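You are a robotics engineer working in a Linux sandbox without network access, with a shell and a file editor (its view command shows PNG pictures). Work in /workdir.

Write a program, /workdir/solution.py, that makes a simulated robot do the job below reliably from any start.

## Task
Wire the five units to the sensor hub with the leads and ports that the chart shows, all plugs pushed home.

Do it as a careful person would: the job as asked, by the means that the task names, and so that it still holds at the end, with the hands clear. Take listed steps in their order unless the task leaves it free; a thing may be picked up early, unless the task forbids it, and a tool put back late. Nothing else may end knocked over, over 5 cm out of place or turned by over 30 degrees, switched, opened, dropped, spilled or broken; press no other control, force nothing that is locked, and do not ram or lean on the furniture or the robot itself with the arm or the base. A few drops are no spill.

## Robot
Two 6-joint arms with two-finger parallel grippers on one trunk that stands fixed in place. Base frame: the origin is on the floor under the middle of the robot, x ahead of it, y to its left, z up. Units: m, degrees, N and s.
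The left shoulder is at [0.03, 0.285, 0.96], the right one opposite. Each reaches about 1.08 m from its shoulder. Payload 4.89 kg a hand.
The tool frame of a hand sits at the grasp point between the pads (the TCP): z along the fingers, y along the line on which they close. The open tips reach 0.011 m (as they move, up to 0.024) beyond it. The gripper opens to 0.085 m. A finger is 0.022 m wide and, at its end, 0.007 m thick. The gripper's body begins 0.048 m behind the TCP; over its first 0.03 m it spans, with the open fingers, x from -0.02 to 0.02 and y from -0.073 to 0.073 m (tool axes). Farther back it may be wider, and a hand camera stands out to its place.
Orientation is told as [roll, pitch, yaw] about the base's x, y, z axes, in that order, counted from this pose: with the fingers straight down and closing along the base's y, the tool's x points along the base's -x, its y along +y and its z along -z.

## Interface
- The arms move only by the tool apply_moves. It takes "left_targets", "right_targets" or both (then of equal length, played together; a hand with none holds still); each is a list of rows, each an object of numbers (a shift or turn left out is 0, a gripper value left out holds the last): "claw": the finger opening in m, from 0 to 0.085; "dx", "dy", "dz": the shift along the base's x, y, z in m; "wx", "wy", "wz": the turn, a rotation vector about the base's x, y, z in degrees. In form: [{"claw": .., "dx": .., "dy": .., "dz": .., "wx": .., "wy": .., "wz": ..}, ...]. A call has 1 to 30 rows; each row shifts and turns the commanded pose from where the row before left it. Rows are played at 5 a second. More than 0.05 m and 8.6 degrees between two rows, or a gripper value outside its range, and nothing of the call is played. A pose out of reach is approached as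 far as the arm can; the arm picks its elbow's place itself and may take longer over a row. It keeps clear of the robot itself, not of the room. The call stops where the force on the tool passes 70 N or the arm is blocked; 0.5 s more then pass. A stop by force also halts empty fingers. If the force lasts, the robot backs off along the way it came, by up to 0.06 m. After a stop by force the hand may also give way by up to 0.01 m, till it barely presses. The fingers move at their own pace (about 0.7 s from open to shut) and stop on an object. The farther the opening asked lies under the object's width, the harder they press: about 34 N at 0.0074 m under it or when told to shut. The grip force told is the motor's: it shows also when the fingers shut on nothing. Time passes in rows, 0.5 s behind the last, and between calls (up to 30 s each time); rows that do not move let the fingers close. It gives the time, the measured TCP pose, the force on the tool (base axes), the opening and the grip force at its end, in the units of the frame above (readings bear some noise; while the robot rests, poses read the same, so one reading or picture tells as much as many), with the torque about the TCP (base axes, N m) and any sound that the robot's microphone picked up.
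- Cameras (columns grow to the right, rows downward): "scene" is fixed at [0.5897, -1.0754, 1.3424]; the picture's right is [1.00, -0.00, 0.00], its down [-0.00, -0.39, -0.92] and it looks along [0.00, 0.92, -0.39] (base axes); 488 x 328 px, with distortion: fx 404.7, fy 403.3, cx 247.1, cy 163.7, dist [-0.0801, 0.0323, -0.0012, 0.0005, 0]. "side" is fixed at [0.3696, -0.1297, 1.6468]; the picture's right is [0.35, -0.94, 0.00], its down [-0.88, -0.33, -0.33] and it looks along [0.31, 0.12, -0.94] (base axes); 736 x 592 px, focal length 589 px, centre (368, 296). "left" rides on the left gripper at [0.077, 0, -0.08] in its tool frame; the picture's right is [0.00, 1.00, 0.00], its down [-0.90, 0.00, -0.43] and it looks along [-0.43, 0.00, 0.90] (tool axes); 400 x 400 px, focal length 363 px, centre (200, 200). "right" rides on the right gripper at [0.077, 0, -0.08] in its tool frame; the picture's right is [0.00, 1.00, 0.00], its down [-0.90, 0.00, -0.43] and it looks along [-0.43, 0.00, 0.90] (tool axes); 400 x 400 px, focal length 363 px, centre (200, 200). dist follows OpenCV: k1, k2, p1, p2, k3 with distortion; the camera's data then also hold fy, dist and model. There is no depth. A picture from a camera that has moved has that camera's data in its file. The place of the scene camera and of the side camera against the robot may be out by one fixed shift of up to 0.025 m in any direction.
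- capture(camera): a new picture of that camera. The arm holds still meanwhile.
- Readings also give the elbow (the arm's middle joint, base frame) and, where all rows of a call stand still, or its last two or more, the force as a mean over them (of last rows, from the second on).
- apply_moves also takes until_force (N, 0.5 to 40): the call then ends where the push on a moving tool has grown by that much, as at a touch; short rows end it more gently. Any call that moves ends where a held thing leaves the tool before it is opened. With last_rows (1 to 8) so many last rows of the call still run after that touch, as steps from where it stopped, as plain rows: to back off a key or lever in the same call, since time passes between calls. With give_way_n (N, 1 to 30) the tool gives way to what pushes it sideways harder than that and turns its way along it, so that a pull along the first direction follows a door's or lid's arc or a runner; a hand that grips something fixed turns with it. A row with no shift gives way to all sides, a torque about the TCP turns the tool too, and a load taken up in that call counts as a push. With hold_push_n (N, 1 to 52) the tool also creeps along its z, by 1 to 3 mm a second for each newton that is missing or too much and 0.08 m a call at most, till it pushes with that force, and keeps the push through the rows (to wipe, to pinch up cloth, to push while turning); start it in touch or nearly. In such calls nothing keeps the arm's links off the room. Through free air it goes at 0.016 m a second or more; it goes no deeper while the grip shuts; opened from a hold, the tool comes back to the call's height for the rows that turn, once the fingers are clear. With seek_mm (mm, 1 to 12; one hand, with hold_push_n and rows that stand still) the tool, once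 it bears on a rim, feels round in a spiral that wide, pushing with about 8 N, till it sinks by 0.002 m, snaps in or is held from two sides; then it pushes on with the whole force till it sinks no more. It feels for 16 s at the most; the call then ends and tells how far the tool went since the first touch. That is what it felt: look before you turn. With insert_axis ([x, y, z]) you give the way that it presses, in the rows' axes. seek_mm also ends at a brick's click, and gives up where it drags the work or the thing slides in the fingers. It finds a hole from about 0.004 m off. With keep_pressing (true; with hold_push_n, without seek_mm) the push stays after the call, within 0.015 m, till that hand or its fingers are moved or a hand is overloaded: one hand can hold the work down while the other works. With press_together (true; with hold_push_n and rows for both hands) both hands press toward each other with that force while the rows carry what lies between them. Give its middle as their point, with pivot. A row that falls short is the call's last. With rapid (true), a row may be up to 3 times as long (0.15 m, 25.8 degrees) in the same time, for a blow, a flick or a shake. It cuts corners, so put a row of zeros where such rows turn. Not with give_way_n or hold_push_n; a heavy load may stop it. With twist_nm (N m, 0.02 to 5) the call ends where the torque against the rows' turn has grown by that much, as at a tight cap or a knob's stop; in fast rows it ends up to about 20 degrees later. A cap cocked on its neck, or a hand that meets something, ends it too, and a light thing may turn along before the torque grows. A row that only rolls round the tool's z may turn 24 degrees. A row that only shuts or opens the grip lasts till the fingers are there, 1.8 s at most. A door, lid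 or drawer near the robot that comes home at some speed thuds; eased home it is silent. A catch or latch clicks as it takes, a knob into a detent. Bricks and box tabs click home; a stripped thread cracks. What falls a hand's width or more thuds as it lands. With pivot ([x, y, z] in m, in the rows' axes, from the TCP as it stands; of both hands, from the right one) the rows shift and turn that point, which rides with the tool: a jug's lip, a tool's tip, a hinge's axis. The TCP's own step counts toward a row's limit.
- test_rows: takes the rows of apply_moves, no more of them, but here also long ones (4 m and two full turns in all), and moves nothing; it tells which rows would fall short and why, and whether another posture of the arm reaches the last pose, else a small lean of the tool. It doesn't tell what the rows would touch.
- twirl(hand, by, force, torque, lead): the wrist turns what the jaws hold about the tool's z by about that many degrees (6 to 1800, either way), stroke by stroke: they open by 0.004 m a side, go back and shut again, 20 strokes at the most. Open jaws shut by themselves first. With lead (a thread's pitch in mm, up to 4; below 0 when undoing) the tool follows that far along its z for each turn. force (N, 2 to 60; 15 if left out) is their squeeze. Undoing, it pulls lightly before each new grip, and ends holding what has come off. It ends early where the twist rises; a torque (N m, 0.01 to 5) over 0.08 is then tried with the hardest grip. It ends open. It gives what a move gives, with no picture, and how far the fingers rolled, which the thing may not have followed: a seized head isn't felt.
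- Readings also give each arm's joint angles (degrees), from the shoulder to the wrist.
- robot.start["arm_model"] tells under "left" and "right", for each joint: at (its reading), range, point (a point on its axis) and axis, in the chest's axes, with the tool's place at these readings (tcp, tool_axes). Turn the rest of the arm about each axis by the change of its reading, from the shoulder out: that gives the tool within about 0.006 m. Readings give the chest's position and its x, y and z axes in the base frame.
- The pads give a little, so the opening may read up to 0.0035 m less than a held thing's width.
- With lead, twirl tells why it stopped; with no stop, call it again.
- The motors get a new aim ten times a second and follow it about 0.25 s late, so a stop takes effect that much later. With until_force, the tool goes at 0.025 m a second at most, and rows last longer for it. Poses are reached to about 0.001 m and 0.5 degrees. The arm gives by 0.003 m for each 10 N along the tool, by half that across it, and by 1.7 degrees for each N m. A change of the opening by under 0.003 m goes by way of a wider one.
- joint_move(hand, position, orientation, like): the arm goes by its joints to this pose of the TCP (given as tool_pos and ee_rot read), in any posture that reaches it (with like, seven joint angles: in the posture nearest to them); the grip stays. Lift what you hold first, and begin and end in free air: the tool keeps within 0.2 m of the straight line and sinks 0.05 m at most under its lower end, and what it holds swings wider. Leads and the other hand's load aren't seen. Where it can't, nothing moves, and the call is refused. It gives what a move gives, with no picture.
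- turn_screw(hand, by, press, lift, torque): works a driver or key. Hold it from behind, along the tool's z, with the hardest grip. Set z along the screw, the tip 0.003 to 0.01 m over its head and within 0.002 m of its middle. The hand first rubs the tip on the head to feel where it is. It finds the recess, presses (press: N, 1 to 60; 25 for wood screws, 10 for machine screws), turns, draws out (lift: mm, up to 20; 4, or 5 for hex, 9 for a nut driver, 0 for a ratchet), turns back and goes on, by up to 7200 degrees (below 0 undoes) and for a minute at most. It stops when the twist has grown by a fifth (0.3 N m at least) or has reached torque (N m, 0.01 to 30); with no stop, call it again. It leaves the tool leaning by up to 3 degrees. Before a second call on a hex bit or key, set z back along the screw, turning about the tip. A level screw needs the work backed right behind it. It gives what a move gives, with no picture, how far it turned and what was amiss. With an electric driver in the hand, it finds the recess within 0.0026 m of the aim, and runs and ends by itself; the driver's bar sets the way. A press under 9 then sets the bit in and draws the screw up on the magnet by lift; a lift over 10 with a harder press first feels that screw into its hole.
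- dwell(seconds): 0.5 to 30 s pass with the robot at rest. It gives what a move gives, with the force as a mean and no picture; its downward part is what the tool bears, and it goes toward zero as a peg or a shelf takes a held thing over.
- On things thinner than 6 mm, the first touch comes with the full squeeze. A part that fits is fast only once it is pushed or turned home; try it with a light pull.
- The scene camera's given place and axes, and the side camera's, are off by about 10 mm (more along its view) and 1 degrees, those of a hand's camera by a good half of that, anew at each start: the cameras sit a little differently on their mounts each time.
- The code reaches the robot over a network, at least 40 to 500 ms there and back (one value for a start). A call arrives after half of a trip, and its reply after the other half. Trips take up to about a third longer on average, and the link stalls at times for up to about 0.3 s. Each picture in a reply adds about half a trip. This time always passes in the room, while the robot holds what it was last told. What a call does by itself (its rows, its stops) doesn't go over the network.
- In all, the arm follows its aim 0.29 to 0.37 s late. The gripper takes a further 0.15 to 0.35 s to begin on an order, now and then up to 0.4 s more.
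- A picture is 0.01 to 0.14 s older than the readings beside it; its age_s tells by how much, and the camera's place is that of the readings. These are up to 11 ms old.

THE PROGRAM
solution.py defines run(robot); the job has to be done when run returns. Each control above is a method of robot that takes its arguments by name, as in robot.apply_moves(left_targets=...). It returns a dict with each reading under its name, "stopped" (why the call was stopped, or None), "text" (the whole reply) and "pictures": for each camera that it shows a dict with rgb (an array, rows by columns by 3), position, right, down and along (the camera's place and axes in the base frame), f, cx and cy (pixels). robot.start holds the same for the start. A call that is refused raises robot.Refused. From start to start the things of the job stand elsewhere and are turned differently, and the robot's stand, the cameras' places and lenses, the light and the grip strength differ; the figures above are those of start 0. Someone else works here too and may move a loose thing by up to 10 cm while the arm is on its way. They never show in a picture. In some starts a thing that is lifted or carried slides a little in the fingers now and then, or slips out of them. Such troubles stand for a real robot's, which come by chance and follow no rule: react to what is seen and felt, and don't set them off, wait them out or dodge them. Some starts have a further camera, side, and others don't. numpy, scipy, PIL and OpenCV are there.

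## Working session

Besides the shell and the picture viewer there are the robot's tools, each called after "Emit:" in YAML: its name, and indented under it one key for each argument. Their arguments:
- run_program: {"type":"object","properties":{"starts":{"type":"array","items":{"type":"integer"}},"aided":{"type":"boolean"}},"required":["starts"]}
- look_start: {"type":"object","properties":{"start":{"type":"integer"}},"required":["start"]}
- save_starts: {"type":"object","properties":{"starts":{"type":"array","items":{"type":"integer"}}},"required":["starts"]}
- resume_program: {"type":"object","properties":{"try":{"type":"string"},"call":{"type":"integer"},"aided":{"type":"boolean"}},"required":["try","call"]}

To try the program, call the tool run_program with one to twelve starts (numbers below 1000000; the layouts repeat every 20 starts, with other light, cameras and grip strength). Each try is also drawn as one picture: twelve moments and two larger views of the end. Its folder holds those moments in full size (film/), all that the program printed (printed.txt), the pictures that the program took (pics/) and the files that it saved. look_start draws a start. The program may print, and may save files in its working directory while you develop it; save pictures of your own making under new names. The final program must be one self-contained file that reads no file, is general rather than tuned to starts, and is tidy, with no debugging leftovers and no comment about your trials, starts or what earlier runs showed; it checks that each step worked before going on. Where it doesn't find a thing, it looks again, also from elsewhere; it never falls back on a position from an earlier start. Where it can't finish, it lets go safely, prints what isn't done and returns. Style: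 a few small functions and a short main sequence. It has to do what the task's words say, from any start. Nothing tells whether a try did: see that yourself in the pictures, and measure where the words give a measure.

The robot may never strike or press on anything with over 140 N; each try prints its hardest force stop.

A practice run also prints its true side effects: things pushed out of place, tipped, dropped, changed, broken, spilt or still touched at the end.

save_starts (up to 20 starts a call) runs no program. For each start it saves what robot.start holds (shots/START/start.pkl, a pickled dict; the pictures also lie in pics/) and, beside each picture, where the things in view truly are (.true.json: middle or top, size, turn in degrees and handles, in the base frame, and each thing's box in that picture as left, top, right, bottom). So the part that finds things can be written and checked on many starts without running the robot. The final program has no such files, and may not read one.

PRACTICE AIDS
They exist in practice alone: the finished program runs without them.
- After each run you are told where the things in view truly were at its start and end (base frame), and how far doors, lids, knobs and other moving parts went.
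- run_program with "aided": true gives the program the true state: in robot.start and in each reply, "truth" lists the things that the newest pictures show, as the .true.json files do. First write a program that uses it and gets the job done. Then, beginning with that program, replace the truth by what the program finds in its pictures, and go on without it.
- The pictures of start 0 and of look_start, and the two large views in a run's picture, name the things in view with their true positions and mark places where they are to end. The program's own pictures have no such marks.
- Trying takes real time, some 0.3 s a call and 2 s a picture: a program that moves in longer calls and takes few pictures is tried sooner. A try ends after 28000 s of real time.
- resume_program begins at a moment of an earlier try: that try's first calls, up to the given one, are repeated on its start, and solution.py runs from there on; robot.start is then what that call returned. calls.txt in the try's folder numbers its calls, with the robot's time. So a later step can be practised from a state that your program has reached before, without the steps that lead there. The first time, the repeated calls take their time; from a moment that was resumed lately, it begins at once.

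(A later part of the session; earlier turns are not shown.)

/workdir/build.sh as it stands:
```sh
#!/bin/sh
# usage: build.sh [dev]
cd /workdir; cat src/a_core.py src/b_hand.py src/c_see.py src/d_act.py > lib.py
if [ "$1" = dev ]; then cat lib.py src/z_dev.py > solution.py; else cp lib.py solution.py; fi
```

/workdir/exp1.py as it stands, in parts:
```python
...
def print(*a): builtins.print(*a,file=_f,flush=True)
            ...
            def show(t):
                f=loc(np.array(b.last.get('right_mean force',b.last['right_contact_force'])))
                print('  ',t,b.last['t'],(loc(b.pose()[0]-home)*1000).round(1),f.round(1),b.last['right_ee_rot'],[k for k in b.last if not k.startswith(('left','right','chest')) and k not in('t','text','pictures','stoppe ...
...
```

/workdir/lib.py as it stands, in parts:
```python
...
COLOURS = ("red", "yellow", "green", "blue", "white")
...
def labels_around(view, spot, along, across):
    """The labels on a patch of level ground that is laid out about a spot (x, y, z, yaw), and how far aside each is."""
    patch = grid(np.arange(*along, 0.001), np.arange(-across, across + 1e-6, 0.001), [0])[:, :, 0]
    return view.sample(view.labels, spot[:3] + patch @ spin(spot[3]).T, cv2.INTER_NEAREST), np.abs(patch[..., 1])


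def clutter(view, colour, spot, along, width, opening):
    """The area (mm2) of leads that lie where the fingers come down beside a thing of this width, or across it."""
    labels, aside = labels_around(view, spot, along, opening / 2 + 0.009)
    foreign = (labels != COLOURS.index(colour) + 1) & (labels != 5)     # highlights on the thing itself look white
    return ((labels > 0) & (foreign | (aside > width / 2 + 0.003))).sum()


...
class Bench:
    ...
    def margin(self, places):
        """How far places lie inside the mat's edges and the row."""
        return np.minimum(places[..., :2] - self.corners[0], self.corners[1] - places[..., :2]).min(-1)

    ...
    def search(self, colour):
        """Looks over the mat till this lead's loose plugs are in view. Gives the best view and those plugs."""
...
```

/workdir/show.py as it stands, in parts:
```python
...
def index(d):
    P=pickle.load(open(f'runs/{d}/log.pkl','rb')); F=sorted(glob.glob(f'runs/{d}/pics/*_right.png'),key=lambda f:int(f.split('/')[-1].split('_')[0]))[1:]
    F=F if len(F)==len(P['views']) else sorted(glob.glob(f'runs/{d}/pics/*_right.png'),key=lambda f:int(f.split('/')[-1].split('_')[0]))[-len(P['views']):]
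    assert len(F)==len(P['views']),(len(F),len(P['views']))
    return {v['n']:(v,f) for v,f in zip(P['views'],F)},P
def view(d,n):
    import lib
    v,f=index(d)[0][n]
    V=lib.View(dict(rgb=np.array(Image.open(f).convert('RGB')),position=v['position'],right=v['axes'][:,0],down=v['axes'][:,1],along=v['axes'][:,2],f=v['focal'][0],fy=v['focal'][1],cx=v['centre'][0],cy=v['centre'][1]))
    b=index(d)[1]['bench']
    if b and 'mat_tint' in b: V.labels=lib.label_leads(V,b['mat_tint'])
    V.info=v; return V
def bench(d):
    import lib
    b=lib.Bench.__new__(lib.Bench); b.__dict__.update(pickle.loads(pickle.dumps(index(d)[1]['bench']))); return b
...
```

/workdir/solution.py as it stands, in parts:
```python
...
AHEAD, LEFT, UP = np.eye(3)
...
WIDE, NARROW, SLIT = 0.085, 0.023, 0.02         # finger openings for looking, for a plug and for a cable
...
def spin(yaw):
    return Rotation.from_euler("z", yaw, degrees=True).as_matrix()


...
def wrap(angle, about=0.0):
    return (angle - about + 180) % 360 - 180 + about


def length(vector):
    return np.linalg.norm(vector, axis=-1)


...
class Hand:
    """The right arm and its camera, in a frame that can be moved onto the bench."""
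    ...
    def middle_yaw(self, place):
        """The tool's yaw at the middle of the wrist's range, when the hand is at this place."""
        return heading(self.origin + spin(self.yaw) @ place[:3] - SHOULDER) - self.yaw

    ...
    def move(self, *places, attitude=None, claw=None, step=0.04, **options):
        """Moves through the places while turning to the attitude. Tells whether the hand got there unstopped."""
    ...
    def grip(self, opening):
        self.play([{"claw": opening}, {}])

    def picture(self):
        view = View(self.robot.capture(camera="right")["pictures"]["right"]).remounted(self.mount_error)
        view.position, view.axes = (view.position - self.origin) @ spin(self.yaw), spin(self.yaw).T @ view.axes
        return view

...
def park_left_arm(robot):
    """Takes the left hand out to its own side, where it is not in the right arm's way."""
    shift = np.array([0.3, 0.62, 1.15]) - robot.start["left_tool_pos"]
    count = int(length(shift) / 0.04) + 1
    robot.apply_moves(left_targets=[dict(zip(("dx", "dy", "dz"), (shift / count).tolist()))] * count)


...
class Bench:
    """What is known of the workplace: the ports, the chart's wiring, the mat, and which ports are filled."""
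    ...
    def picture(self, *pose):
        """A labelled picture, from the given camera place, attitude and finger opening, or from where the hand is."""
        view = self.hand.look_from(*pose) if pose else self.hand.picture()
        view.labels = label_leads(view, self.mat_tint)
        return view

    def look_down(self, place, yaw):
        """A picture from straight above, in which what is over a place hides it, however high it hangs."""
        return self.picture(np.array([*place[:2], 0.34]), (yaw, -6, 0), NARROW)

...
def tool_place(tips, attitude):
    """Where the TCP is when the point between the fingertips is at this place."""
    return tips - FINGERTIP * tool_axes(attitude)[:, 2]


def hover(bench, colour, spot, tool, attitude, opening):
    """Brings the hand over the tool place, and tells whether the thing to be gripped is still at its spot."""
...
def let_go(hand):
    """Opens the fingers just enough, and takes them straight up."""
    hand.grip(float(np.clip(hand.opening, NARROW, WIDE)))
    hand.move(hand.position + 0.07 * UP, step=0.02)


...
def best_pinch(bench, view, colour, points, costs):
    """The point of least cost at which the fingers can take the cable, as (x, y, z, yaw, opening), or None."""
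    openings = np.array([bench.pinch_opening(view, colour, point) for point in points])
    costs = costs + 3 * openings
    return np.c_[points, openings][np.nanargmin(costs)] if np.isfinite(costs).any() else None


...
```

View /workdir/v/a109.png

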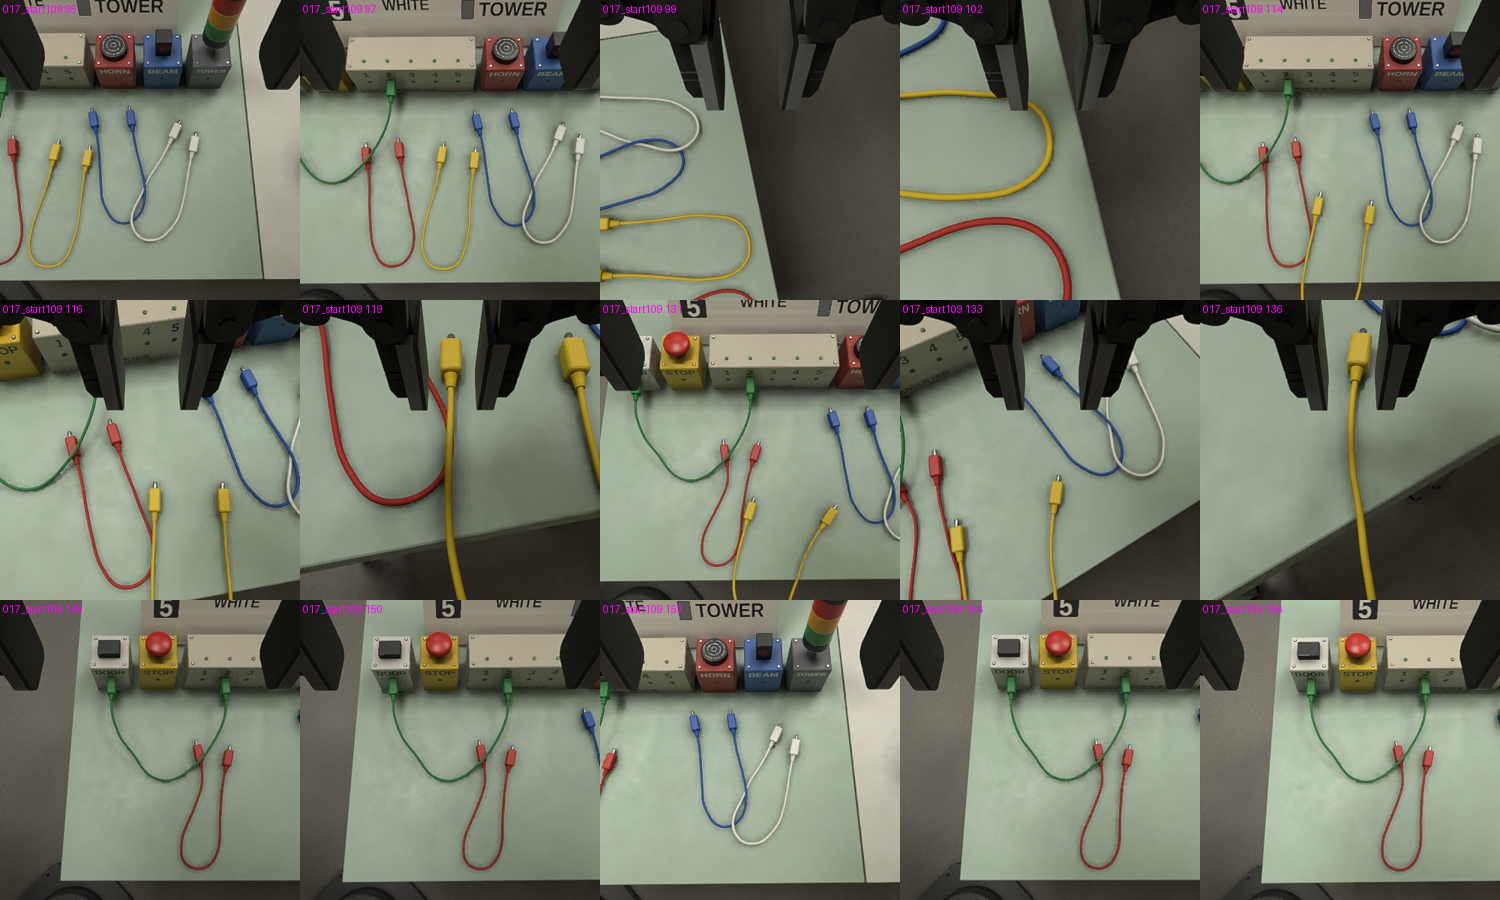

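View /workdir/v/a129.png

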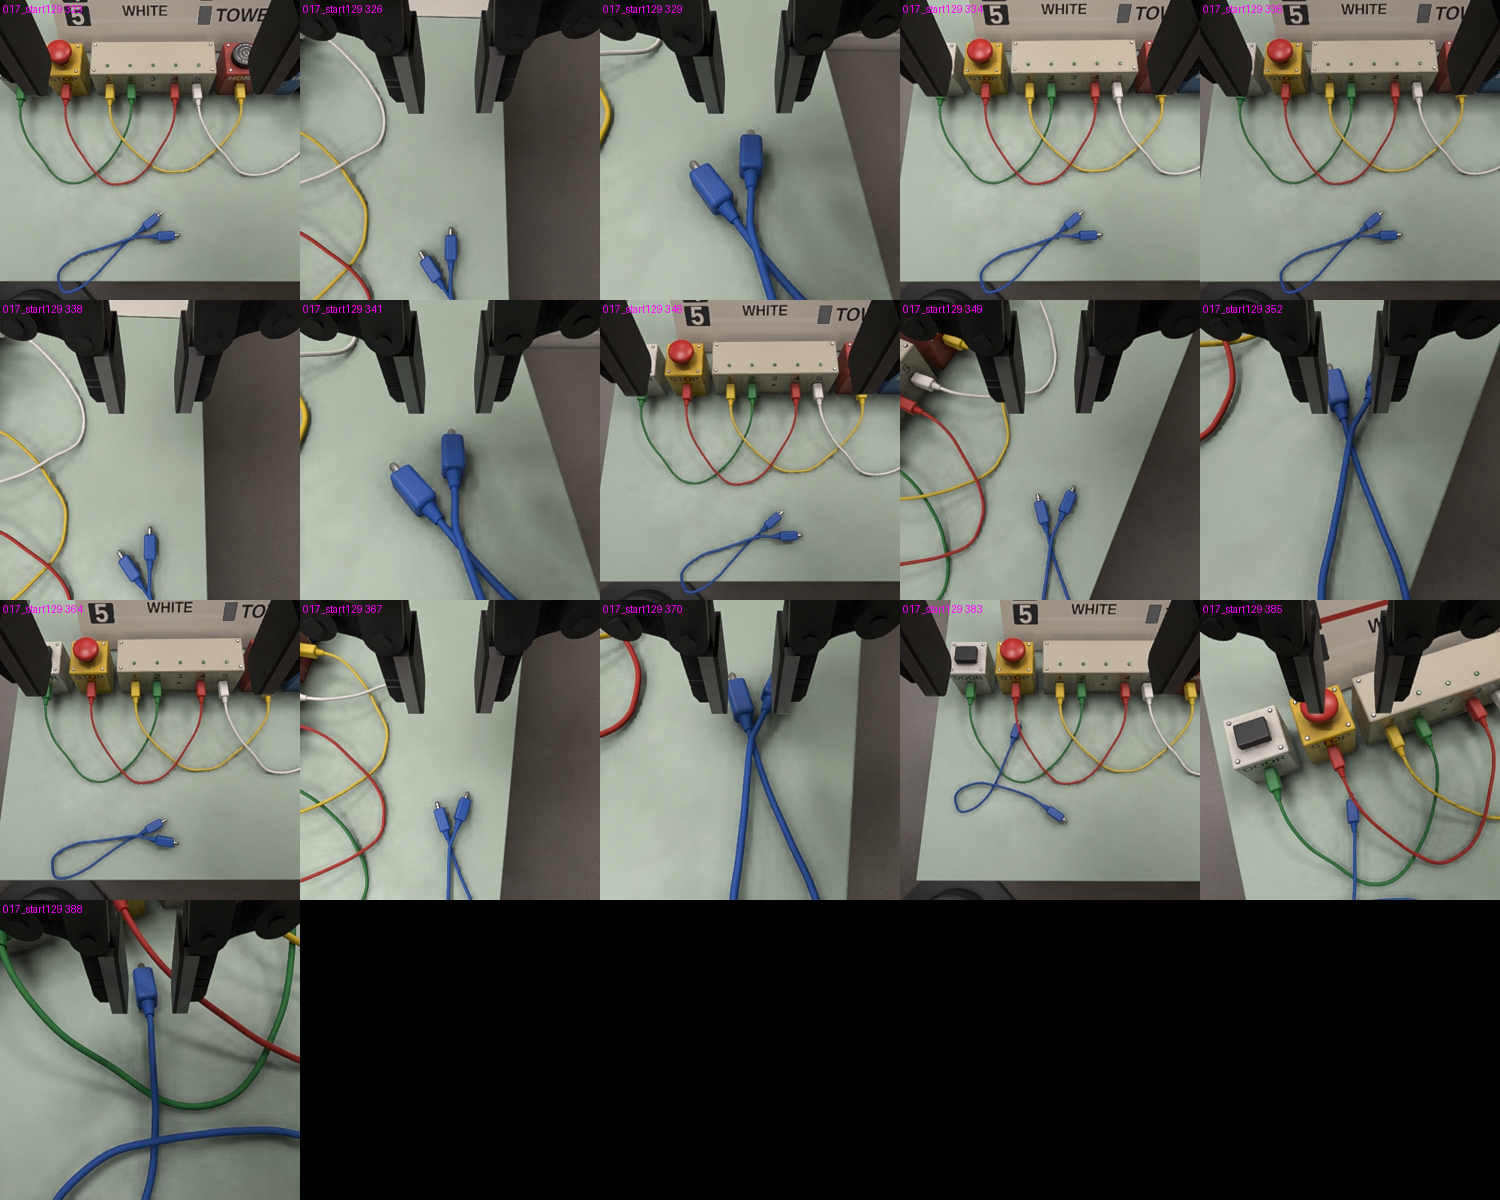

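```bash
cd /workdir; cat t9.py; cat > t22.py <<'EOF'
# statistics of pinches: own-colour width between the fingers in the close picture, opening after closing, end margin
import re,glob,sys,numpy as np,lib,show
rows=[]
for d in sorted(glob.glob('runs/01[4567]_start*')):
    d=d[5:]; L=open(f'runs/{d}/log.txt').read().split('\n'); b=show.bench(d)
    for i,l in enumerate(L):
        m=re.search(r'c(\d+)\] take_cable B (\w+) (\[.*\])',l)
        if not m: continue
        n,col,p=int(m[1]),m[2],np.array(eval(m[3]))
        V=show.view(d,n)
        lab,aside=lib.labels_around(V,p,(-0.013,0.014),p[4]/2+0.009)
        own=(lab==lib.COLOURS.index(col)+1).sum(1)
        g=[x for x in L[i:i+9] if 'grip c' in x and ' 0.0 -> ' in x]
        op=float(g[0].split('-> ')[1].split()[0]) if g else np.nan
        e=[x for x in L[i:i+11] if 'pull_cable' in x]
        end=np.array(eval(re.search(r'(\[-?0.*\])',e[0])[1])) if e else None
        rows.append((d,n,col,p[4],own.max(),np.median(own),own.min(),op,b.margin(end) if e else np.nan))
print(len(rows))
import collections
print(collections.Counter((r[3],int(r[4])) for r in rows).most_common())
print(np.round(np.nanpercentile([r[8] for r in rows],[0,5,25,50,75]),3))
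for r in rows:
    if r[4]>7 or r[3]>0.02 or not r[7]>0.0029 or r[7]>0.0036: print(r)
EOF
python3 t22.py
```

```text
import show,lib,numpy as np,sys,cv2
from lib import *
ims=[];L=[]
for a in sys.argv[1:]:
    spec,c,filled,npin=(a+'/0').split('/')[:4]; (d,n),=show.parse([spec]); v=show.view(d,n); b=show.bench(d); b.filled=set(map(int,filled)); b.pinched={k:[np.ones(3)]*int(npin) for k in COLOURS}
    P=show.index(d)[1]; h=Hand.__new__(Hand); h.origin,h.yaw=P['origin'],P['yaw']; b.hand=h; b.look_down=lambda *a:v; got={}
    lib.take_cable=lambda b,c,g,y: got.update(grip=g) or True; lib.pull_cable=lambda h,e,t: got.update(end=e,turn=t); lib.let_go=lambda h:None
    plugs=b.loose_plugs(v,c); b.locate([v],c)
    drag_clear(b,v,c,plugs)
    im=cv2.resize(v.rgb,(800,800),interpolation=cv2.INTER_CUBIC); px=lambda p:tuple(int(x) for x in v.project(p[:3])*2)
    if got: cv2.arrowedLine(im,px(got['grip']),px(got['end']),(0,255,255),2); cv2.circle(im,px(b.last_seen[c]),6,(255,0,255),2)
    ims.append(cv2.getRectSubPix(im,(600,600),(400.,330.))); L.append(f'{d} {n} {c} {len(plugs)} turn {got.get("turn",0):.0f} op {got.get("grip",[0]*5)[4]}')
show.sheet(ims,L,cols=4,size=340)Traceback (most recent call last):
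  File "/workdir/t22.py", line 11, in <module>
    lab,aside=lib.labels_around(V,p,(-0.013,0.014),p[4]/2+0.009)
                                                   ~^^^
IndexError: index 4 is out of bounds for axis 0 with size 4
```

```bash
cd /workdir && sed -i 's/n,col,p=int(m\[1\]),m\[2\],np.array(eval(m\[3\]))/n,col,p=int(m[1]),m[2],np.array((eval(m[3])+[0.02])[:5])/' t22.py && python3 t22.py | sed 's/np.float64//g; s/np.int64//g'
```

```text
272
[(((0.02), 5), 191), (((0.02), 6), 30), (((0.02), 4), 28), (((0.02), 3), 8), (((0.04), 10), 4), (((0.02), 10), 2), (((0.04), 9), 2), (((0.04), 15), 1), (((0.04), 14), 1), (((0.02), 11), 1), (((0.02), 14), 1), (((0.02), 9), 1), (((0.04), 8), 1), (((0.02), 7), 1)]
[-0.078 -0.067 -0.059 -0.05   0.05 ]
('014_start67', 137, 'red', (0.02), (4), (3.0), (3), 0.0022, (0.04469999999999996))
('014_start67', 205, 'blue', (0.02), (5), (4.0), (3), 0.0037, (-0.05400000000000005))
('014_start68', 117, 'red', (0.02), (5), (4.0), (3), 0.0028, (-0.05760000000000004))
('014_start69', 43, 'green', (0.02), (5), (3.0), (3), 0.0028, (-0.04870000000000008))
('014_start69', 243, 'white', (0.02), (6), (5.0), (3), nan, nan)
('014_start69', 256, 'white', (0.02), (5), (5.0), (4), 0.0023, (0.0351999999999999))
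('014_start70', 169, 'yellow', (0.02), (5), (5.0), (3), 0.0037, (-0.05350000000000005))
('014_start70', 217, 'blue', (0.02), (5), (4.0), (3), 0.0037, (-0.06400000000000006))
('014_start73', 156, 'red', (0.02), (3), (3.0), (0), nan, nan)
('014_start75', 151, 'yellow', (0.02), (5), (4.0), (3), 0.004, (-0.052100000000000035))
('014_start75', 251, 'blue', (0.02), (5), (4.0), (3), 0.0028, (-0.05280000000000007))
('014_start76', 43, 'green', (0.02), (4), (3.0), (2), 0.0028, (-0.049000000000000044))
('014_start76', 199, 'blue', (0.02), (4), (4.0), (3), 0.0029, (-0.05430000000000007))
('014_start79', 96, 'red', (0.02), (5), (4.0), (3), 0.0028, (-0.06600000000000006))
('015_start83', 200, 'blue', (0.02), (5), (4.0), (3), 0.0027, (-0.05430000000000007))
('015_start85', 44, 'red', (0.02), (5), (4.0), (3), 0.0022, (-0.0007000000000000339))
('015_start85', 158, 'yellow', (0.02), (5), (4.0), (3), 0.0027, (-0.05350000000000005))
('015_start85', 214, 'blue', (0.02), (5), (4.0), (3), 0.0028, (-0.05430000000000007))
('015_start86', 49, 'blue', (0.02), (5), (4.0), (3), 0.0024, (0.0012999999999999678))
('015_start87', 90, 'green', (0.02), (5), (4.0), (3), 0.0026, (-0.05680000000000007))
('015_start91', 210, 'blue', (0.02), (5), (4.0), (3), 0.0029, (-0.06120000000000003))
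('015_start92', 104, 'green', (0.02), (3), (3.0), (3), 0.0028, (0.05960000000000071))
('015_start93', 560, 'yellow', (0.02), (5), (4.0), (4), 0.002, (0.11369999999999994))
('015_start93', 686, 'green', (0.02), (4), (3.0), (3), 0.0021, (0.026199999999999946))
('015_start93', 703, 'green', (0.02), (5), (3.0), (3), 0.0025, (0.03749999999999992))
('015_start93', 760, 'red', (0.02), (5), (3.0), (3), nan, nan)
('015_start93', 773, 'red', (0.02), (5), (3.0), (3), nan, nan)
('015_start93', 885, 'yellow', (0.02), (5), (5.0), (5), 0.0022, (0.10049999999999995))
('016_start76', 60, 'green', (0.02), (5), (3.0), (3), 0.0024, (0.0443000000000007))
('016_start76', 77, 'green', (0.02), (4), (3.0), (3), 0.0027, (0.05059999999999992))
('016_start76', 132, 'red', (0.02), (5), (4.0), (4), 0.0028, (-0.06420000000000003))
('016_start76', 188, 'red', (0.02), (5), (4.0), (3), 0.0026, (0.01749999999999996))
('016_start76', 205, 'red', (0.02), (6), (5.0), (4), 0.0024, (0.05809999999999993))
('016_start76', 281, 'red', (0.02), (6), (5.0), (3), 0.002, (0.10589999999999994))
('016_start76', 302, 'red', (0.02), (5), (4.0), (3), 0.0019, (0.10099999999999995))
('016_start76', 558, 'blue', (0.02), (5), (4.0), (3), 0.0026, (0.09709999999999994))
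('016_start76', 593, 'red', (0.02), (5), (3.0), (3), 0.0023, (0.09769999999999995))
('016_start76', 644, 'red', (0.04), (15), (14.0), (7), 0.014, nan)
('016_start76', 740, 'red', (0.02), (5), (4.0), (2), 0.0024, (0.10829999999999995))
('016_start76', 757, 'red', (0.02), (5), (4.0), (3), 0.0024, (0.11139999999999994))
('016_start76', 840, 'red', (0.02), (5), (4.0), (3), 0.0022, (0.08179999999999993))
('016_start76', 857, 'red', (0.02), (3), (3.0), (2), 0.0015, (0.09639999999999993))
('016_start76', 874, 'red', (0.02), (3), (3.0), (3), 0.0029, (0.048899999999999944))
('016_start79', 60, 'green', (0.02), (5), (3.0), (3), 0.0028, (0.05169999999999997))
('016_start79', 77, 'green', (0.02), (3), (3.0), (2), 0.0028, (-0.0025000000000000577))
('016_start79', 166, 'red', (0.02), (4), (3.0), (3), 0.0026, (0.05839999999999995))
('016_start79', 349, 'blue', (0.02), (4), (4.0), (3), 0.0029, (0.058299999999999935))
('016_start79', 404, 'blue', (0.02), (5), (5.0), (5), 0.0022, (0.054599999999999926))
('016_start79', 495, 'blue', (0.02), (5), (5.0), (4), 0.0023, (0.14299999999999993))
('016_start82', 47, 'yellow', (0.02), (5), (5.0), (4), 0.0037, (-0.062400000000000067))
('016_start82', 418, 'blue', (0.02), (5), (4.0), (3), 0.0027, (0.125))
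('016_start82', 494, 'blue', (0.02), (5), (4.0), (3), 0.0023, (0.12379999999999994))
('016_start82', 513, 'blue', (0.02), (5), (4.0), (3), 0.0026, (0.1222))
('016_start82', 532, 'blue', (0.02), (5), (4.0), (3), 0.0026, (0.1408))
('016_start85', 47, 'red', (0.02), (5), (4.0), (3), 0.002, (0.0008999999999999564))
('016_start85', 121, 'green', (0.02), (5), (3.0), (3), 0.0029, (0.05420000000000069))
('016_start85', 138, 'green', (0.02), (3), (3.0), (3), 0.0022, (0.05689999999999995))
('016_start85', 254, 'yellow', (0.02), (5), (5.0), (4), 0.0027, (0.05769999999999992))
('016_start85', 271, 'yellow', (0.02), (6), (5.0), (4), 0.0029, (0.05659999999999993))
('016_start85', 328, 'blue', (0.02), (5), (4.0), (3), 0.0027, (-0.05390000000000006))
('016_start85', 346, 'blue', (0.02), (5), (4.0), (3), 0.0023, (0.05779999999999996))
('016_start85', 364, 'blue', (0.02), (5), (4.0), (3), 0.0023, (0.05179999999999996))
('016_start85', 462, 'white', (0.02), (5), (5.0), (4), 0.0029, (-0.05700000000000005))
('016_start94', 101, 'green', (0.02), (3), (3.0), (3), 0.0027, (0.051300000000000706))
('016_start94', 118, 'green', (0.02), (5), (4.0), (3), 0.0028, (0.05689999999999995))
('016_start94', 253, 'red', (0.02), (5), (5.0), (4), 0.0024, (0.06339999999999993))
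('016_start94', 270, 'red', (0.02), (4), (3.0), (3), 0.0028, (0.05539999999999995))
('016_start94', 345, 'yellow', (0.02), (5), (4.0), (3), 0.0025, (0.05989999999999995))
('016_start94', 362, 'yellow', (0.02), (5), (4.0), (3), 0.0029, (0.05849999999999994))
('016_start94', 457, 'blue', (0.02), (5), (5.0), (3), 0.0024, (0.05859999999999993))
('016_start94', 511, 'yellow', (0.02), (5), (4.0), (3), 0.0019, (0.09539999999999993))
('016_start97', 43, 'red', (0.02), (5), (4.0), (3), 0.0028, (-0.05590000000000006))
('016_start97', 60, 'red', (0.02), (4), (3.0), (3), 0.0029, (0.058199999999999946))
('016_start97', 188, 'green', (0.02), (5), (4.0), (3), 0.0029, (0.060399999999999954))
('016_start97', 261, 'yellow', (0.02), (5), (5.0), (4), 0.0028, (0.05979999999999994))
('016_start97', 278, 'yellow', (0.02), (5), (4.0), (3), 0.0027, (0.05889999999999995))
('016_start97', 350, 'blue', (0.02), (4), (3.0), (3), 0.0026, (0.05739999999999995))
('016_start97', 405, 'blue', (0.02), (5), (3.0), (3), 0.0029, (0.05739999999999995))
('016_start97', 460, 'white', (0.02), (6), (4.0), (3), 0.0038, (-0.05760000000000004))
('017_start100', 148, 'green', (0.02), (5), (4.0), (3), 0.0037, (-0.045700000000000074))
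('017_start100', 203, 'yellow', (0.02), (5), (4.0), (3), 0.0037, (-0.06170000000000003))
('017_start100', 254, 'white', (0.02), (5), (4.0), (3), 0.0037, (-0.05030000000000007))
('017_start105', 45, 'red', (0.02), (5), (4.0), (3), 0.0023, (0.010499999999999954))
('017_start107', 138, 'red', (0.02), (5), (4.0), (3), 0.0028, (-0.06840000000000007))
('017_start109', 44, 'green', (0.02), (5), (4.0), (3), 0.0029, (-0.047900000000000054))
('017_start112', 89, 'green', (0.02), (5), (5.0), (4), 0.002, (0.06029999999999994))
('017_start112', 150, 'white', (0.02), (5), (5.0), (4), 0.0029, (0.008199999999999874))
('017_start112', 205, 'red', (0.02), (5), (4.0), (3), 0.0026, (-0.06740000000000007))
('017_start112', 311, 'blue', (0.02), (5), (4.0), (3), 0.0023, (-0.02650000000000008))
('017_start113', 138, 'red', (0.04), (10), (8.0), (0), 0.0028, (-0.058700000000000085))
('017_start113', 155, 'red', (0.04), (10), (8.0), (6), 0.0035, (0.058299999999999935))
('017_start113', 172, 'red', (0.02), (10), (8.0), (7), 0.0033, (0.04949999999999993))
('017_start118', 119, 'red', (0.02), (4), (3.0), (3), 0.0028, (0.03339999999999993))
('017_start118', 179, 'yellow', (0.02), (5), (5.0), (4), 0.0029, (-0.06060000000000004))
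('017_start129', 45, 'green', (0.02), (5), (3.0), (3), 0.0026, (-0.04740000000000005))
('017_start129', 101, 'yellow', (0.02), (5), (4.0), (3), 0.0028, (-0.059900000000000064))
('017_start129', 118, 'yellow', (0.02), (5), (5.0), (4), 0.0028, (0.013399999999999967))
('017_start129', 290, 'blue', (0.04), (14), (9.0), (8), 0.0033, (0.07009999999999994))
('017_start129', 307, 'blue', (0.02), (11), (8.0), (5), 0.0032, (0.05959999999999993))
('017_start129', 349, 'blue', (0.02), (10), (7.0), (4), 0.0031, (0.05779999999999996))
('017_start129', 367, 'blue', (0.02), (14), (7.0), (5), 0.0022, (0.10339999999999994))
('017_start129', 385, 'blue', (0.02), (5), (4.0), (3), 0.0021, (0.07069999999999993))
('017_start129', 426, 'blue', (0.02), (5), (4.0), (4), 0.0027, (0.11559999999999995))
('017_start133', 48, 'yellow', (0.02), (6), (4.0), (3), 0.0029, (-0.05340000000000006))
('017_start133', 103, 'yellow', (0.02), (5), (5.0), (5), 0.0026, (0.10369999999999993))
('017_start133', 189, 'red', (0.02), (9), (7.0), (0), nan, nan)
('017_start133', 198, 'red', (0.04), (8), (7.0), (7), 0.0035, (0.00759999999999994))
('017_start133', 217, 'red', (0.04), (9), (9.0), (8), 0.0028, (0.04449999999999993))
('017_start149', 119, 'yellow', (0.02), (7), (5.0), (4), 0.0063, (0.006399999999999961))
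('017_start149', 290, 'blue', (0.02), (5), (3.0), (3), 0.0025, (0.06699999999999995))
('017_start153', 139, 'red', (0.04), (10), (8.0), (0), 0.0023, (-0.05850000000000005))
('017_start153', 156, 'red', (0.04), (9), (8.0), (8), 0.0033, (0.02129999999999993))
('017_start153', 173, 'red', (0.04), (10), (9.0), (8), 0.0035, (0.06099999999999994))
```

```bash
cd /workdir && python3 show.py 017_113:136,138,153,155,170,172,187,191,205,209 017_133:187,196,214,232,239 017_129:267,288,290,305,307
```

```text
(no output)
```

View /workdir/v/a.png

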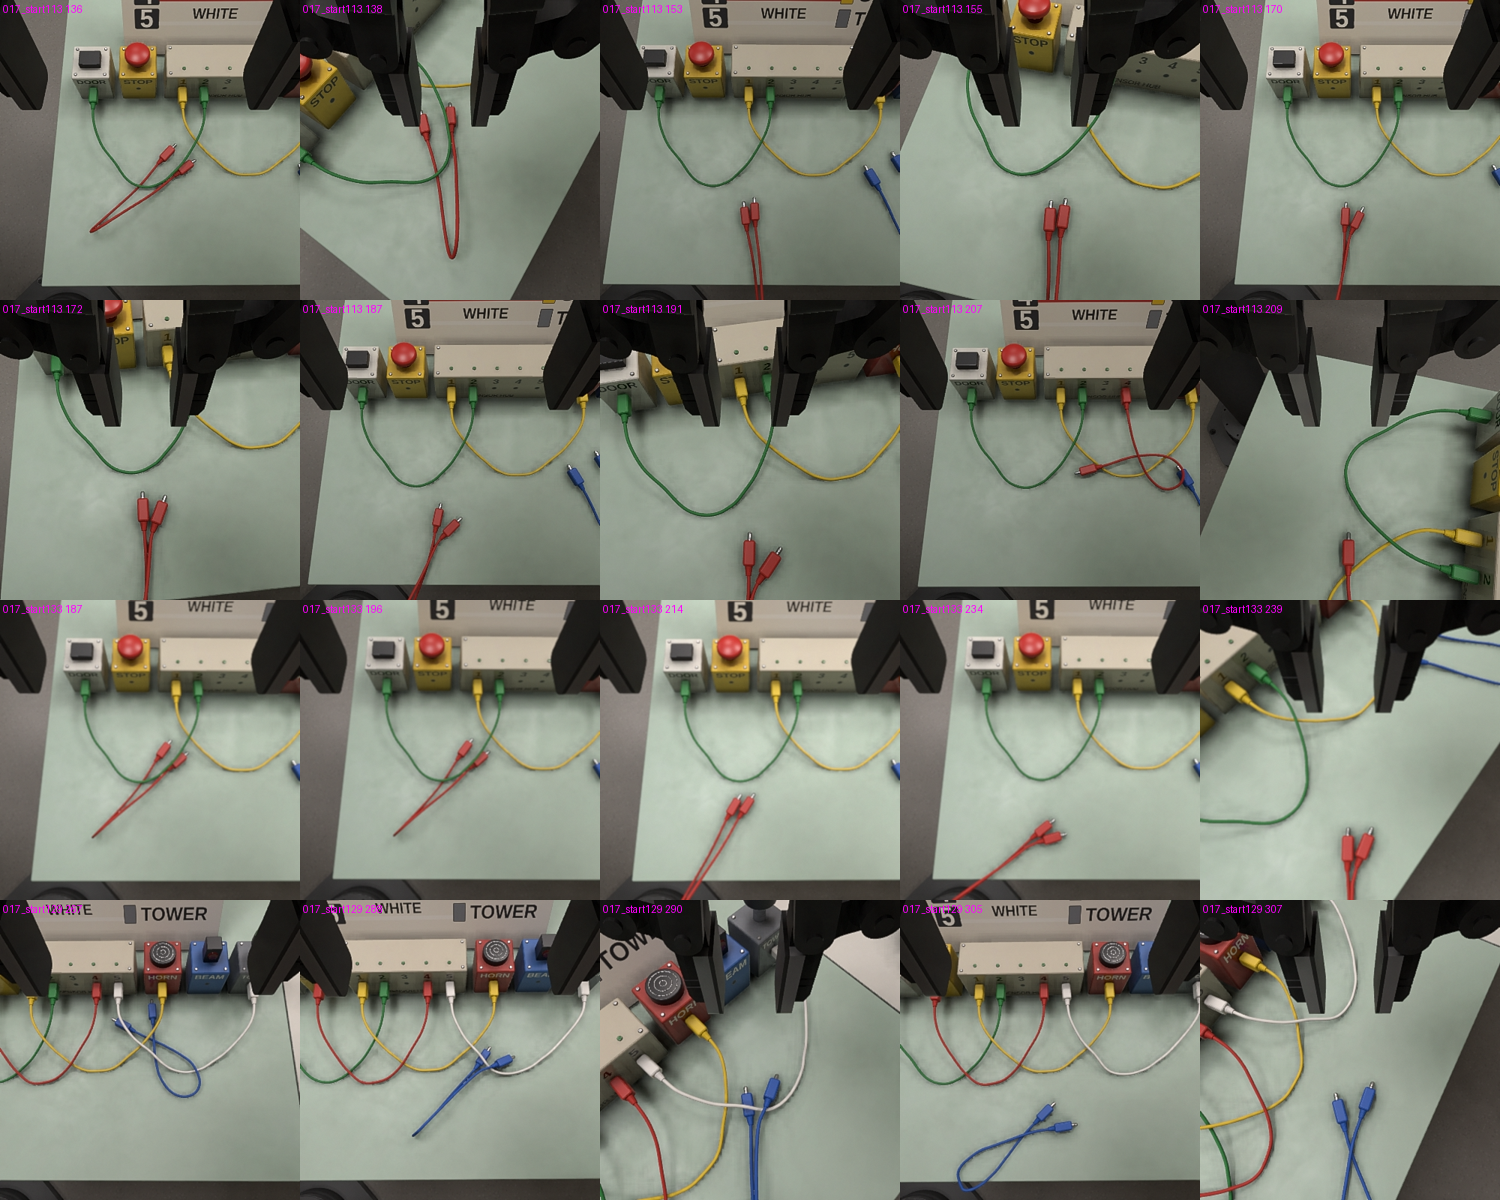

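```bash
cd /workdir
cat > exp2.py <<'EOF'


def run(robot):
    hand = Hand(robot); park_left_arm(robot); bench = Bench(hand)
    for colour, stages in (("green", (0.0095, 0.0062, 0.003, 0.0)), ("yellow", (0.007, 0.004, 0.001)), ("white", (0.0055, 0.002)), ("blue", (0.0062, 0.0025))):
        bench.last_seen[colour] = np.zeros(3)
        view, plugs = bench.search(colour)
        cable = bench.cable(view, colour)
        reach = length(cable[:, None, :3] - plugs[:, :3]).min(1)
        rough = best_pinch(bench, view, colour, cable, np.abs(reach - 0.07))
        yaw = wrap(2 * rough[3], 2 * hand.middle_yaw(rough)) / 2
        close = bench.look_down(rough, yaw)
        points = bench.cable(close, colour)
        pinch = best_pinch(bench, close, colour, points, length(points[:, :3] - rough[:3]))
        attitude = (yaw, 0, 0); down = tool_place(pinch[:3] * [1, 1, 0], attitude)
        hover(bench, colour, pinch, down, attitude, SLIT)
        if hand.move(down + 0.006 * UP, step=0.005, until_force=4):
            hand.move(down - 0.002 * UP, step=0.0015, until_force=3)
        hand.move(hand.position + 0.0005 * UP)
        for s in stages:
            t = hand.reply['t']; hand.grip(s)
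            print(colour, s, hand.opening, hand.reply['right_gripper_force'], np.round(hand.force, 1), round(hand.reply['t'] - t, 2), hand.reply['stopped'])
        hand.move(hand.position + 0.012 * UP, step=0.006)
        hand.move(hand.position + 0.03 * spin(pinch[3]) @ AHEAD, step=0.01)
        print(' after pull', hand.opening, hand.reply['right_gripper_force'], np.round(hand.force, 1))
        hand.picture()
        let_go(hand)
EOF
./build.sh && cat exp2.py >> solution.py
```

```text
(no output)
```

Emit:
run_program:
  starts: [107]

```text
start 107: the program ran to its end; ended at 198 s after 110 calls; force stops 0; side effects: none; picture: runs/018_start107/film.png
truly, at the start (base frame, m): green lead middle [0.457, 0.162, 0.743]; green plug middle [0.529, 0.241, 0.747], turned -57.0 degrees; green plug middle [0.559, 0.196, 0.747], turned -57.0 degrees; red lead middle [0.546, 0.009, 0.744]; red plug middle [0.563, 0.12, 0.747], turned -22.0 degrees; red plug middle [0.607, 0.089, 0.747], turned -18.0 degrees; white lead middle [0.802, -0.271, 0.743]; white plug middle [0.827, -0.167, 0.747], turned -28.0 degrees; white plug middle [0.875, -0.192, 0.747], turned -28.0 degrees; blue lead middle [0.688, -0.093, 0.743]; blue plug middle [0.76, -0.014, 0.747], turned -57.0 degrees; blue plug middle [0.789, -0.059, 0.747], turned -57.0 degrees; yellow lead middle [0.63, -0.006, 0.744]; yellow plug middle [0.705, 0.07, 0.747], turned -57.0 degrees; yellow plug middle [0.733, 0.024, 0.747], turned -61.0 degrees; wiring chart middle [0.905, 0.225, 0.873], turned -45.0 degrees
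truly, at the end (base frame, m): green lead middle [0.443, 0.159, 0.743]; green plug middle [0.529, 0.241, 0.747], turned -57.0 degrees; green plug middle [0.535, 0.179, 0.747], turned -53.0 degrees; red lead middle [0.543, 0.01, 0.744]; red plug middle [0.563, 0.12, 0.747], turned -22.0 degrees; red plug middle [0.607, 0.089, 0.747], turned -18.0 degrees; white lead middle [0.799, -0.285, 0.743]; white plug middle [0.81, -0.192, 0.747], turned -32.0 degrees; white plug middle [0.874, -0.192, 0.747], turned -28.0 degrees; blue lead middle [0.679, -0.104, 0.743]; blue plug middle [0.733, -0.027, 0.747], turned -60.0 degrees; blue plug middle [0.789, -0.059, 0.747], turned -57.0 degrees; yellow lead middle [0.617, -0.013, 0.744]; yellow plug middle [0.703, 0.069, 0.747], turned -56.0 degrees; yellow plug middle [0.708, 0.009, 0.747], turned -53.0 degrees; wiring chart middle [0.905, 0.225, 0.873], turned -45.0 degrees
green 0.0095 0.0098 0.1 [-0.1 -0.6  0.7] 1.6 None
green 0.0062 0.0053 0.0 [-0.4  0.6 -0.2] 1.9 None
green 0.003 0.004 2.4 [-0.3 -0.1 -0.5] 2.0 None
green 0.0 0.0032 36.8 [0.4 0.2 0.2] 1.6 None
 after pull 0.0032 36.5 [ 0.1 -0.5  0. ]
yellow 0.007 0.0082 0.0 [0.3 0.1 0.3] 1.4 None
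yellow 0.004 0.0041 2.0 [-0.5 -0.4  1. ] 1.9 None
yellow 0.001 0.0033 37.1 [ 0.2 -0.4 -0.7] 1.6 None
 after pull 0.0033 36.8 [0.4 1.3 0.8]
white 0.0055 0.0063 0.0 [ 0.2 -0.4  0. ] 1.6 None
white 0.002 0.0037 5.8 [0.1 1.1 0.2] 1.8 None
 after pull 0.0037 6.6 [-0.6  0.8 -0.1]
blue 0.0062 0.0065 0.1 [-0.   0.1  0.5] 1.6 None
blue 0.0025 0.0035 6.2 [ 0.4 -0.9 -0.3] 2.0 None
 after pull 0.0035 6.6 [-0.1  0.4  0. ]
```

```bash
cd /workdir && grep -n -A42 "inspect_ports" runs/017_start107/log.txt | cut -c1-200 | head -60; grep -n -A14 "c89\] connect" runs/017_start133/log.txt | cut -c1-200; cat > t23.py <<'EOF'
import re,glob,sys,numpy as np,lib,show
rows=[]
for d in sorted(glob.glob('runs/01[4567]_start*')):
    d=d[5:]; L=open(f'runs/{d}/log.txt').read().split('\n')
    for i,l in enumerate(L):
        m=re.search(r'run_up V(\d+) (\w+) (\[.*\]) = (\S+)',l)
        if not m or 'connect B' not in L[i+2] or m[3] not in L[i+2]: continue
        V=show.view(d,int(m[1])); p=np.array(eval(m[3]))
        ind=len(L[i+3])-len(L[i+3].lstrip())
        res=next(x for x in L[i+4:] if x.startswith(' '*ind+'= ')).strip()
        rows.append((d,int(m[1]),m[2],float(m[4]),int(lib.clutter(V,m[2],p,(-0.018,0.009),lib.PLUG_WIDTH,lib.NARROW)),int(lib.clutter(V,m[2],p,(-0.022,0.009),lib.PLUG_WIDTH,lib.NARROW+0.003)),res))
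free=[r for r in rows if r[3]==0]
print(len(rows),len(free))
for r in free:
    if r[4]>4 or r[5]>20 or 'None' in r[6]: print(r)
EOF
python3 t23.py; grep -h seated_plug runs/017_*/log.txt | python3 -c "
import sys,re,numpy as np
g=[]
for l in sys.stdin:
    m=re.findall(r'\[[^\]]*\]',l)
    if len(m)==2: a,b=map(eval,m); g.append((a[0]-b[0])*1000)
print(np.round(np.percentile(g,[0,5,25,50,75,95,99,100]),2),len(g))"
```

```text
460:[618s c309] inspect_ports B
461-  seated_plug V311 [-0.0131, 0.2199, 0.04, 0.0, 0.0] = [-0.0141, 0.2196, 0.04, 2.6667, 0.0]
462-  seated_plug V313 [-0.0131, 0.1449, 0.0401, 0.0, 0.0] = [-0.0137, 0.1449, 0.0401, 0.0, 0.0]
463-  seated_plug V315 [-0.013, 0.072, 0.0401, 0.0, 0.0] = [-0.014, 0.0707, 0.0401, 4.0, 0.0]
464-  seated_plug V317 [-0.0129, 0.036, 0.04, 0.0, 0.0] = [-0.0136, 0.036, 0.04, 0.0, 0.0]
465-  seated_plug V319 [-0.013, -0.0, 0.04, 0.0, 0.0] = [-0.0137, -0.0, 0.04, 0.0, 0.0]
466-  seated_plug V321 [-0.013, -0.036, 0.0399, 0.0, 0.0] = [-0.013, -0.0357, 0.0399, 0.0, 0.0]
467-  seated_plug V323 [-0.0131, -0.072, 0.0401, 0.0, 0.0] = [-0.0138, -0.0716, 0.0401, 0.0, 0.0]
468-  seated_plug V325 [-0.0131, -0.145, 0.04, 0.0, 0.0] = [-0.0144, -0.1436, 0.04, -4.0, 0.0]
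469-  [636s c325] press_in B yellow [-0.0144, -0.1436, 0.04, -4.0, 0.0] [-0.0131, -0.145, 0.04, 0.0, 0.0]
470-    [636s c325] take_plug B yellow [-0.0144, -0.1436, 0.04, -4.0, 0.0] 0
471-      mv c327 to [-0.0245, -0.1429, 0.1107] err [-0.1 -0.6 -0.1] att [-3.7 15.1  0.3] F [ 0.6 -0.8 -0.3] op 0.0234  
472-      still_there V328 yellow [-0.0144, -0.1436, 0.04, -4.0, 0.0] = True
473-      mv c329 to [-0.0245, -0.1429, 0.0607] err [ 0.8  0.4 -0.4] att [-4.2 14.8 -0.2] F [-0.5  0.2  0.1] op 0.0234  
474-      grip c330 0.0065 -> 0.0139 25.2 F [-0.8 -1.9  0.4]  
475-    = H
476-    mv c331 to [-0.0238, -0.145, 0.0604] err [-0.3 -0.2  0.4] att [-0.2 14.9  0. ] F [ 0.6 -1.3 -0.2] op 0.0139  
477-    [647s c331] push_home H [-0.0131, -0.145, 0.04, 0.0, 0.0]
478-      mv c332 to [-0.0145, -0.1452, 0.0608] err [-8.9 -0.1  0. ] att [-0.1 14.7  0. ] F [-1.8 -1.4 -0.9] op 0.0139  stopped in row 4 (right hand): the force on the tool changed by as much as was a
479-      seek  stopped in row 5 (right hand): it sank and bears again, or is held from two sides; the commanded pose is now the measured one : [[1.0, 0.0001, 0.0001], [-0.0001, 1.0, 0.0001], [-0.0001
480-      mv c334 to [-0.0234, -0.1456, 0.0611] err [0.3 0.  0. ] att [ 1.4 13.5 -0.8] F [-0.6 -0.1 -0.1] op 0.0139  
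481-    = False
482-    grip c335 0.023 -> 0.0233 0.1 F [ 0.6 -0.5  0.5]  
483-  = None
484-  seated_plug V338 [-0.0131, -0.145, 0.04, 0.0, 0.0] = [-0.0141, -0.1453, 0.04, 1.3333, 0.0]
485-  seated_plug V340 [-0.0131, -0.22, 0.0399, 0.0, 0.0] = [-0.0138, -0.2203, 0.0399, 0.0, 0.0]
486-  seated_plug V342 [-0.0131, -0.2949, 0.0398, 0.0, 0.0] = [-0.0137, -0.2949, 0.0398, 0.0, 0.0]
487-= None
488-END 672.1 343 {np.int64(0), np.int64(1), np.int64(2), np.int64(3), np.int64(4), np.int64(5), np.int64(6), np.int64(7), np.int64(8), np.int64(9)}
81:  [188s c89] connect B yellow [-0.2175, -0.081, 0.007, -92.3333, 0.0] 0 7
82-    [188s c89] take_plug B yellow [-0.2175, -0.081, 0.007, -92.3333, 0.0] 0
83-      mv c93 to [-0.2171, -0.071, 0.0777] err [-1.3  2.5  1.8] att [-92.4  14.8   0. ] F [0.6 0.1 0.8] op 0.0227  
84-      still_there V94 yellow [-0.2175, -0.081, 0.007, -92.3333, 0.0] = True
85-      mv c95 to [-0.2171, -0.071, 0.0277] err [ 0.7 -2.  -1.5] att [-92.4  14.8   0. ] F [ 0.4 -0.4 -0.3] op 0.0227  stopped in row 14 (right hand): the force on the tool changed by as much as was 
86-      grip c96 0.023 -> 0.0227 0.1 F [-0.4  0.1  1.2]  
87-      mv c97 to [-0.2164, -0.073, 0.0962] err [ 0.4 -1.1  1.4] att [-92.4  14.8   0. ] F [0.2 0.5 0.4] op 0.0227  
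88-    = None
89-  = False
90-  lying V100 ([-0.004, 0.073, 0.007, -4.6667, 0.0] 0.5767)
91-  lying V100 ([-0.218, -0.08, 0.007, 267.6667, 0.0] 0.8959)
92-  lying V100 ([-0.218, -0.0735, 0.007, 267.6667, 0.0] 0.657)
93-  lying V100 ([-0.0165, 0.076, 0.007, 0.0, 0.0] 0.4663)
94-  search B yellow = (V100 [[-0.218, -0.08, 0.007, 267.6667, 0.0]])
95-  overlap B V100 yellow = (True inf)
460 421
('014_start67', 221, 'blue', 0.0, 0, 0, '= None')
('014_start69', 75, 'green', 0.0, 0, 0, '= None')
('014_start69', 152, 'yellow', 0.0, 18, 23, '= H')
('014_start69', 188, 'white', 0.0, 0, 0, '= None')
('014_start69', 272, 'white', 0.0, 0, 25, '= H')
('014_start70', 61, 'white', 0.0, 4, 31, '= H')
('014_start78', 111, 'red', 0.0, 10, 17, '= H')
('015_start80', 189, 'red', 0.0, 14, 52, '= H')
('015_start86', 71, 'blue', 0.0, 6, 22, '= None')
('015_start92', 167, 'white', 0.0, 9, 47, '= H')
('016_start79', 241, 'red', 0.0, 19, 16, '= None')
('016_start79', 288, 'red', 0.0, 7, 30, '= H')
('016_start97', 424, 'blue', 0.0, 16, 55, '= H')
('017_start129', 326, 'blue', 0.0, 14, 58, '= None')
('017_start129', 338, 'blue', 0.0, 8, 38, '= None')
('017_start133', 89, 'yellow', 0.0, 0, 0, '= None')
[-1.   -0.55  0.    0.    0.4   0.7   1.    1.3 ] 111
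```

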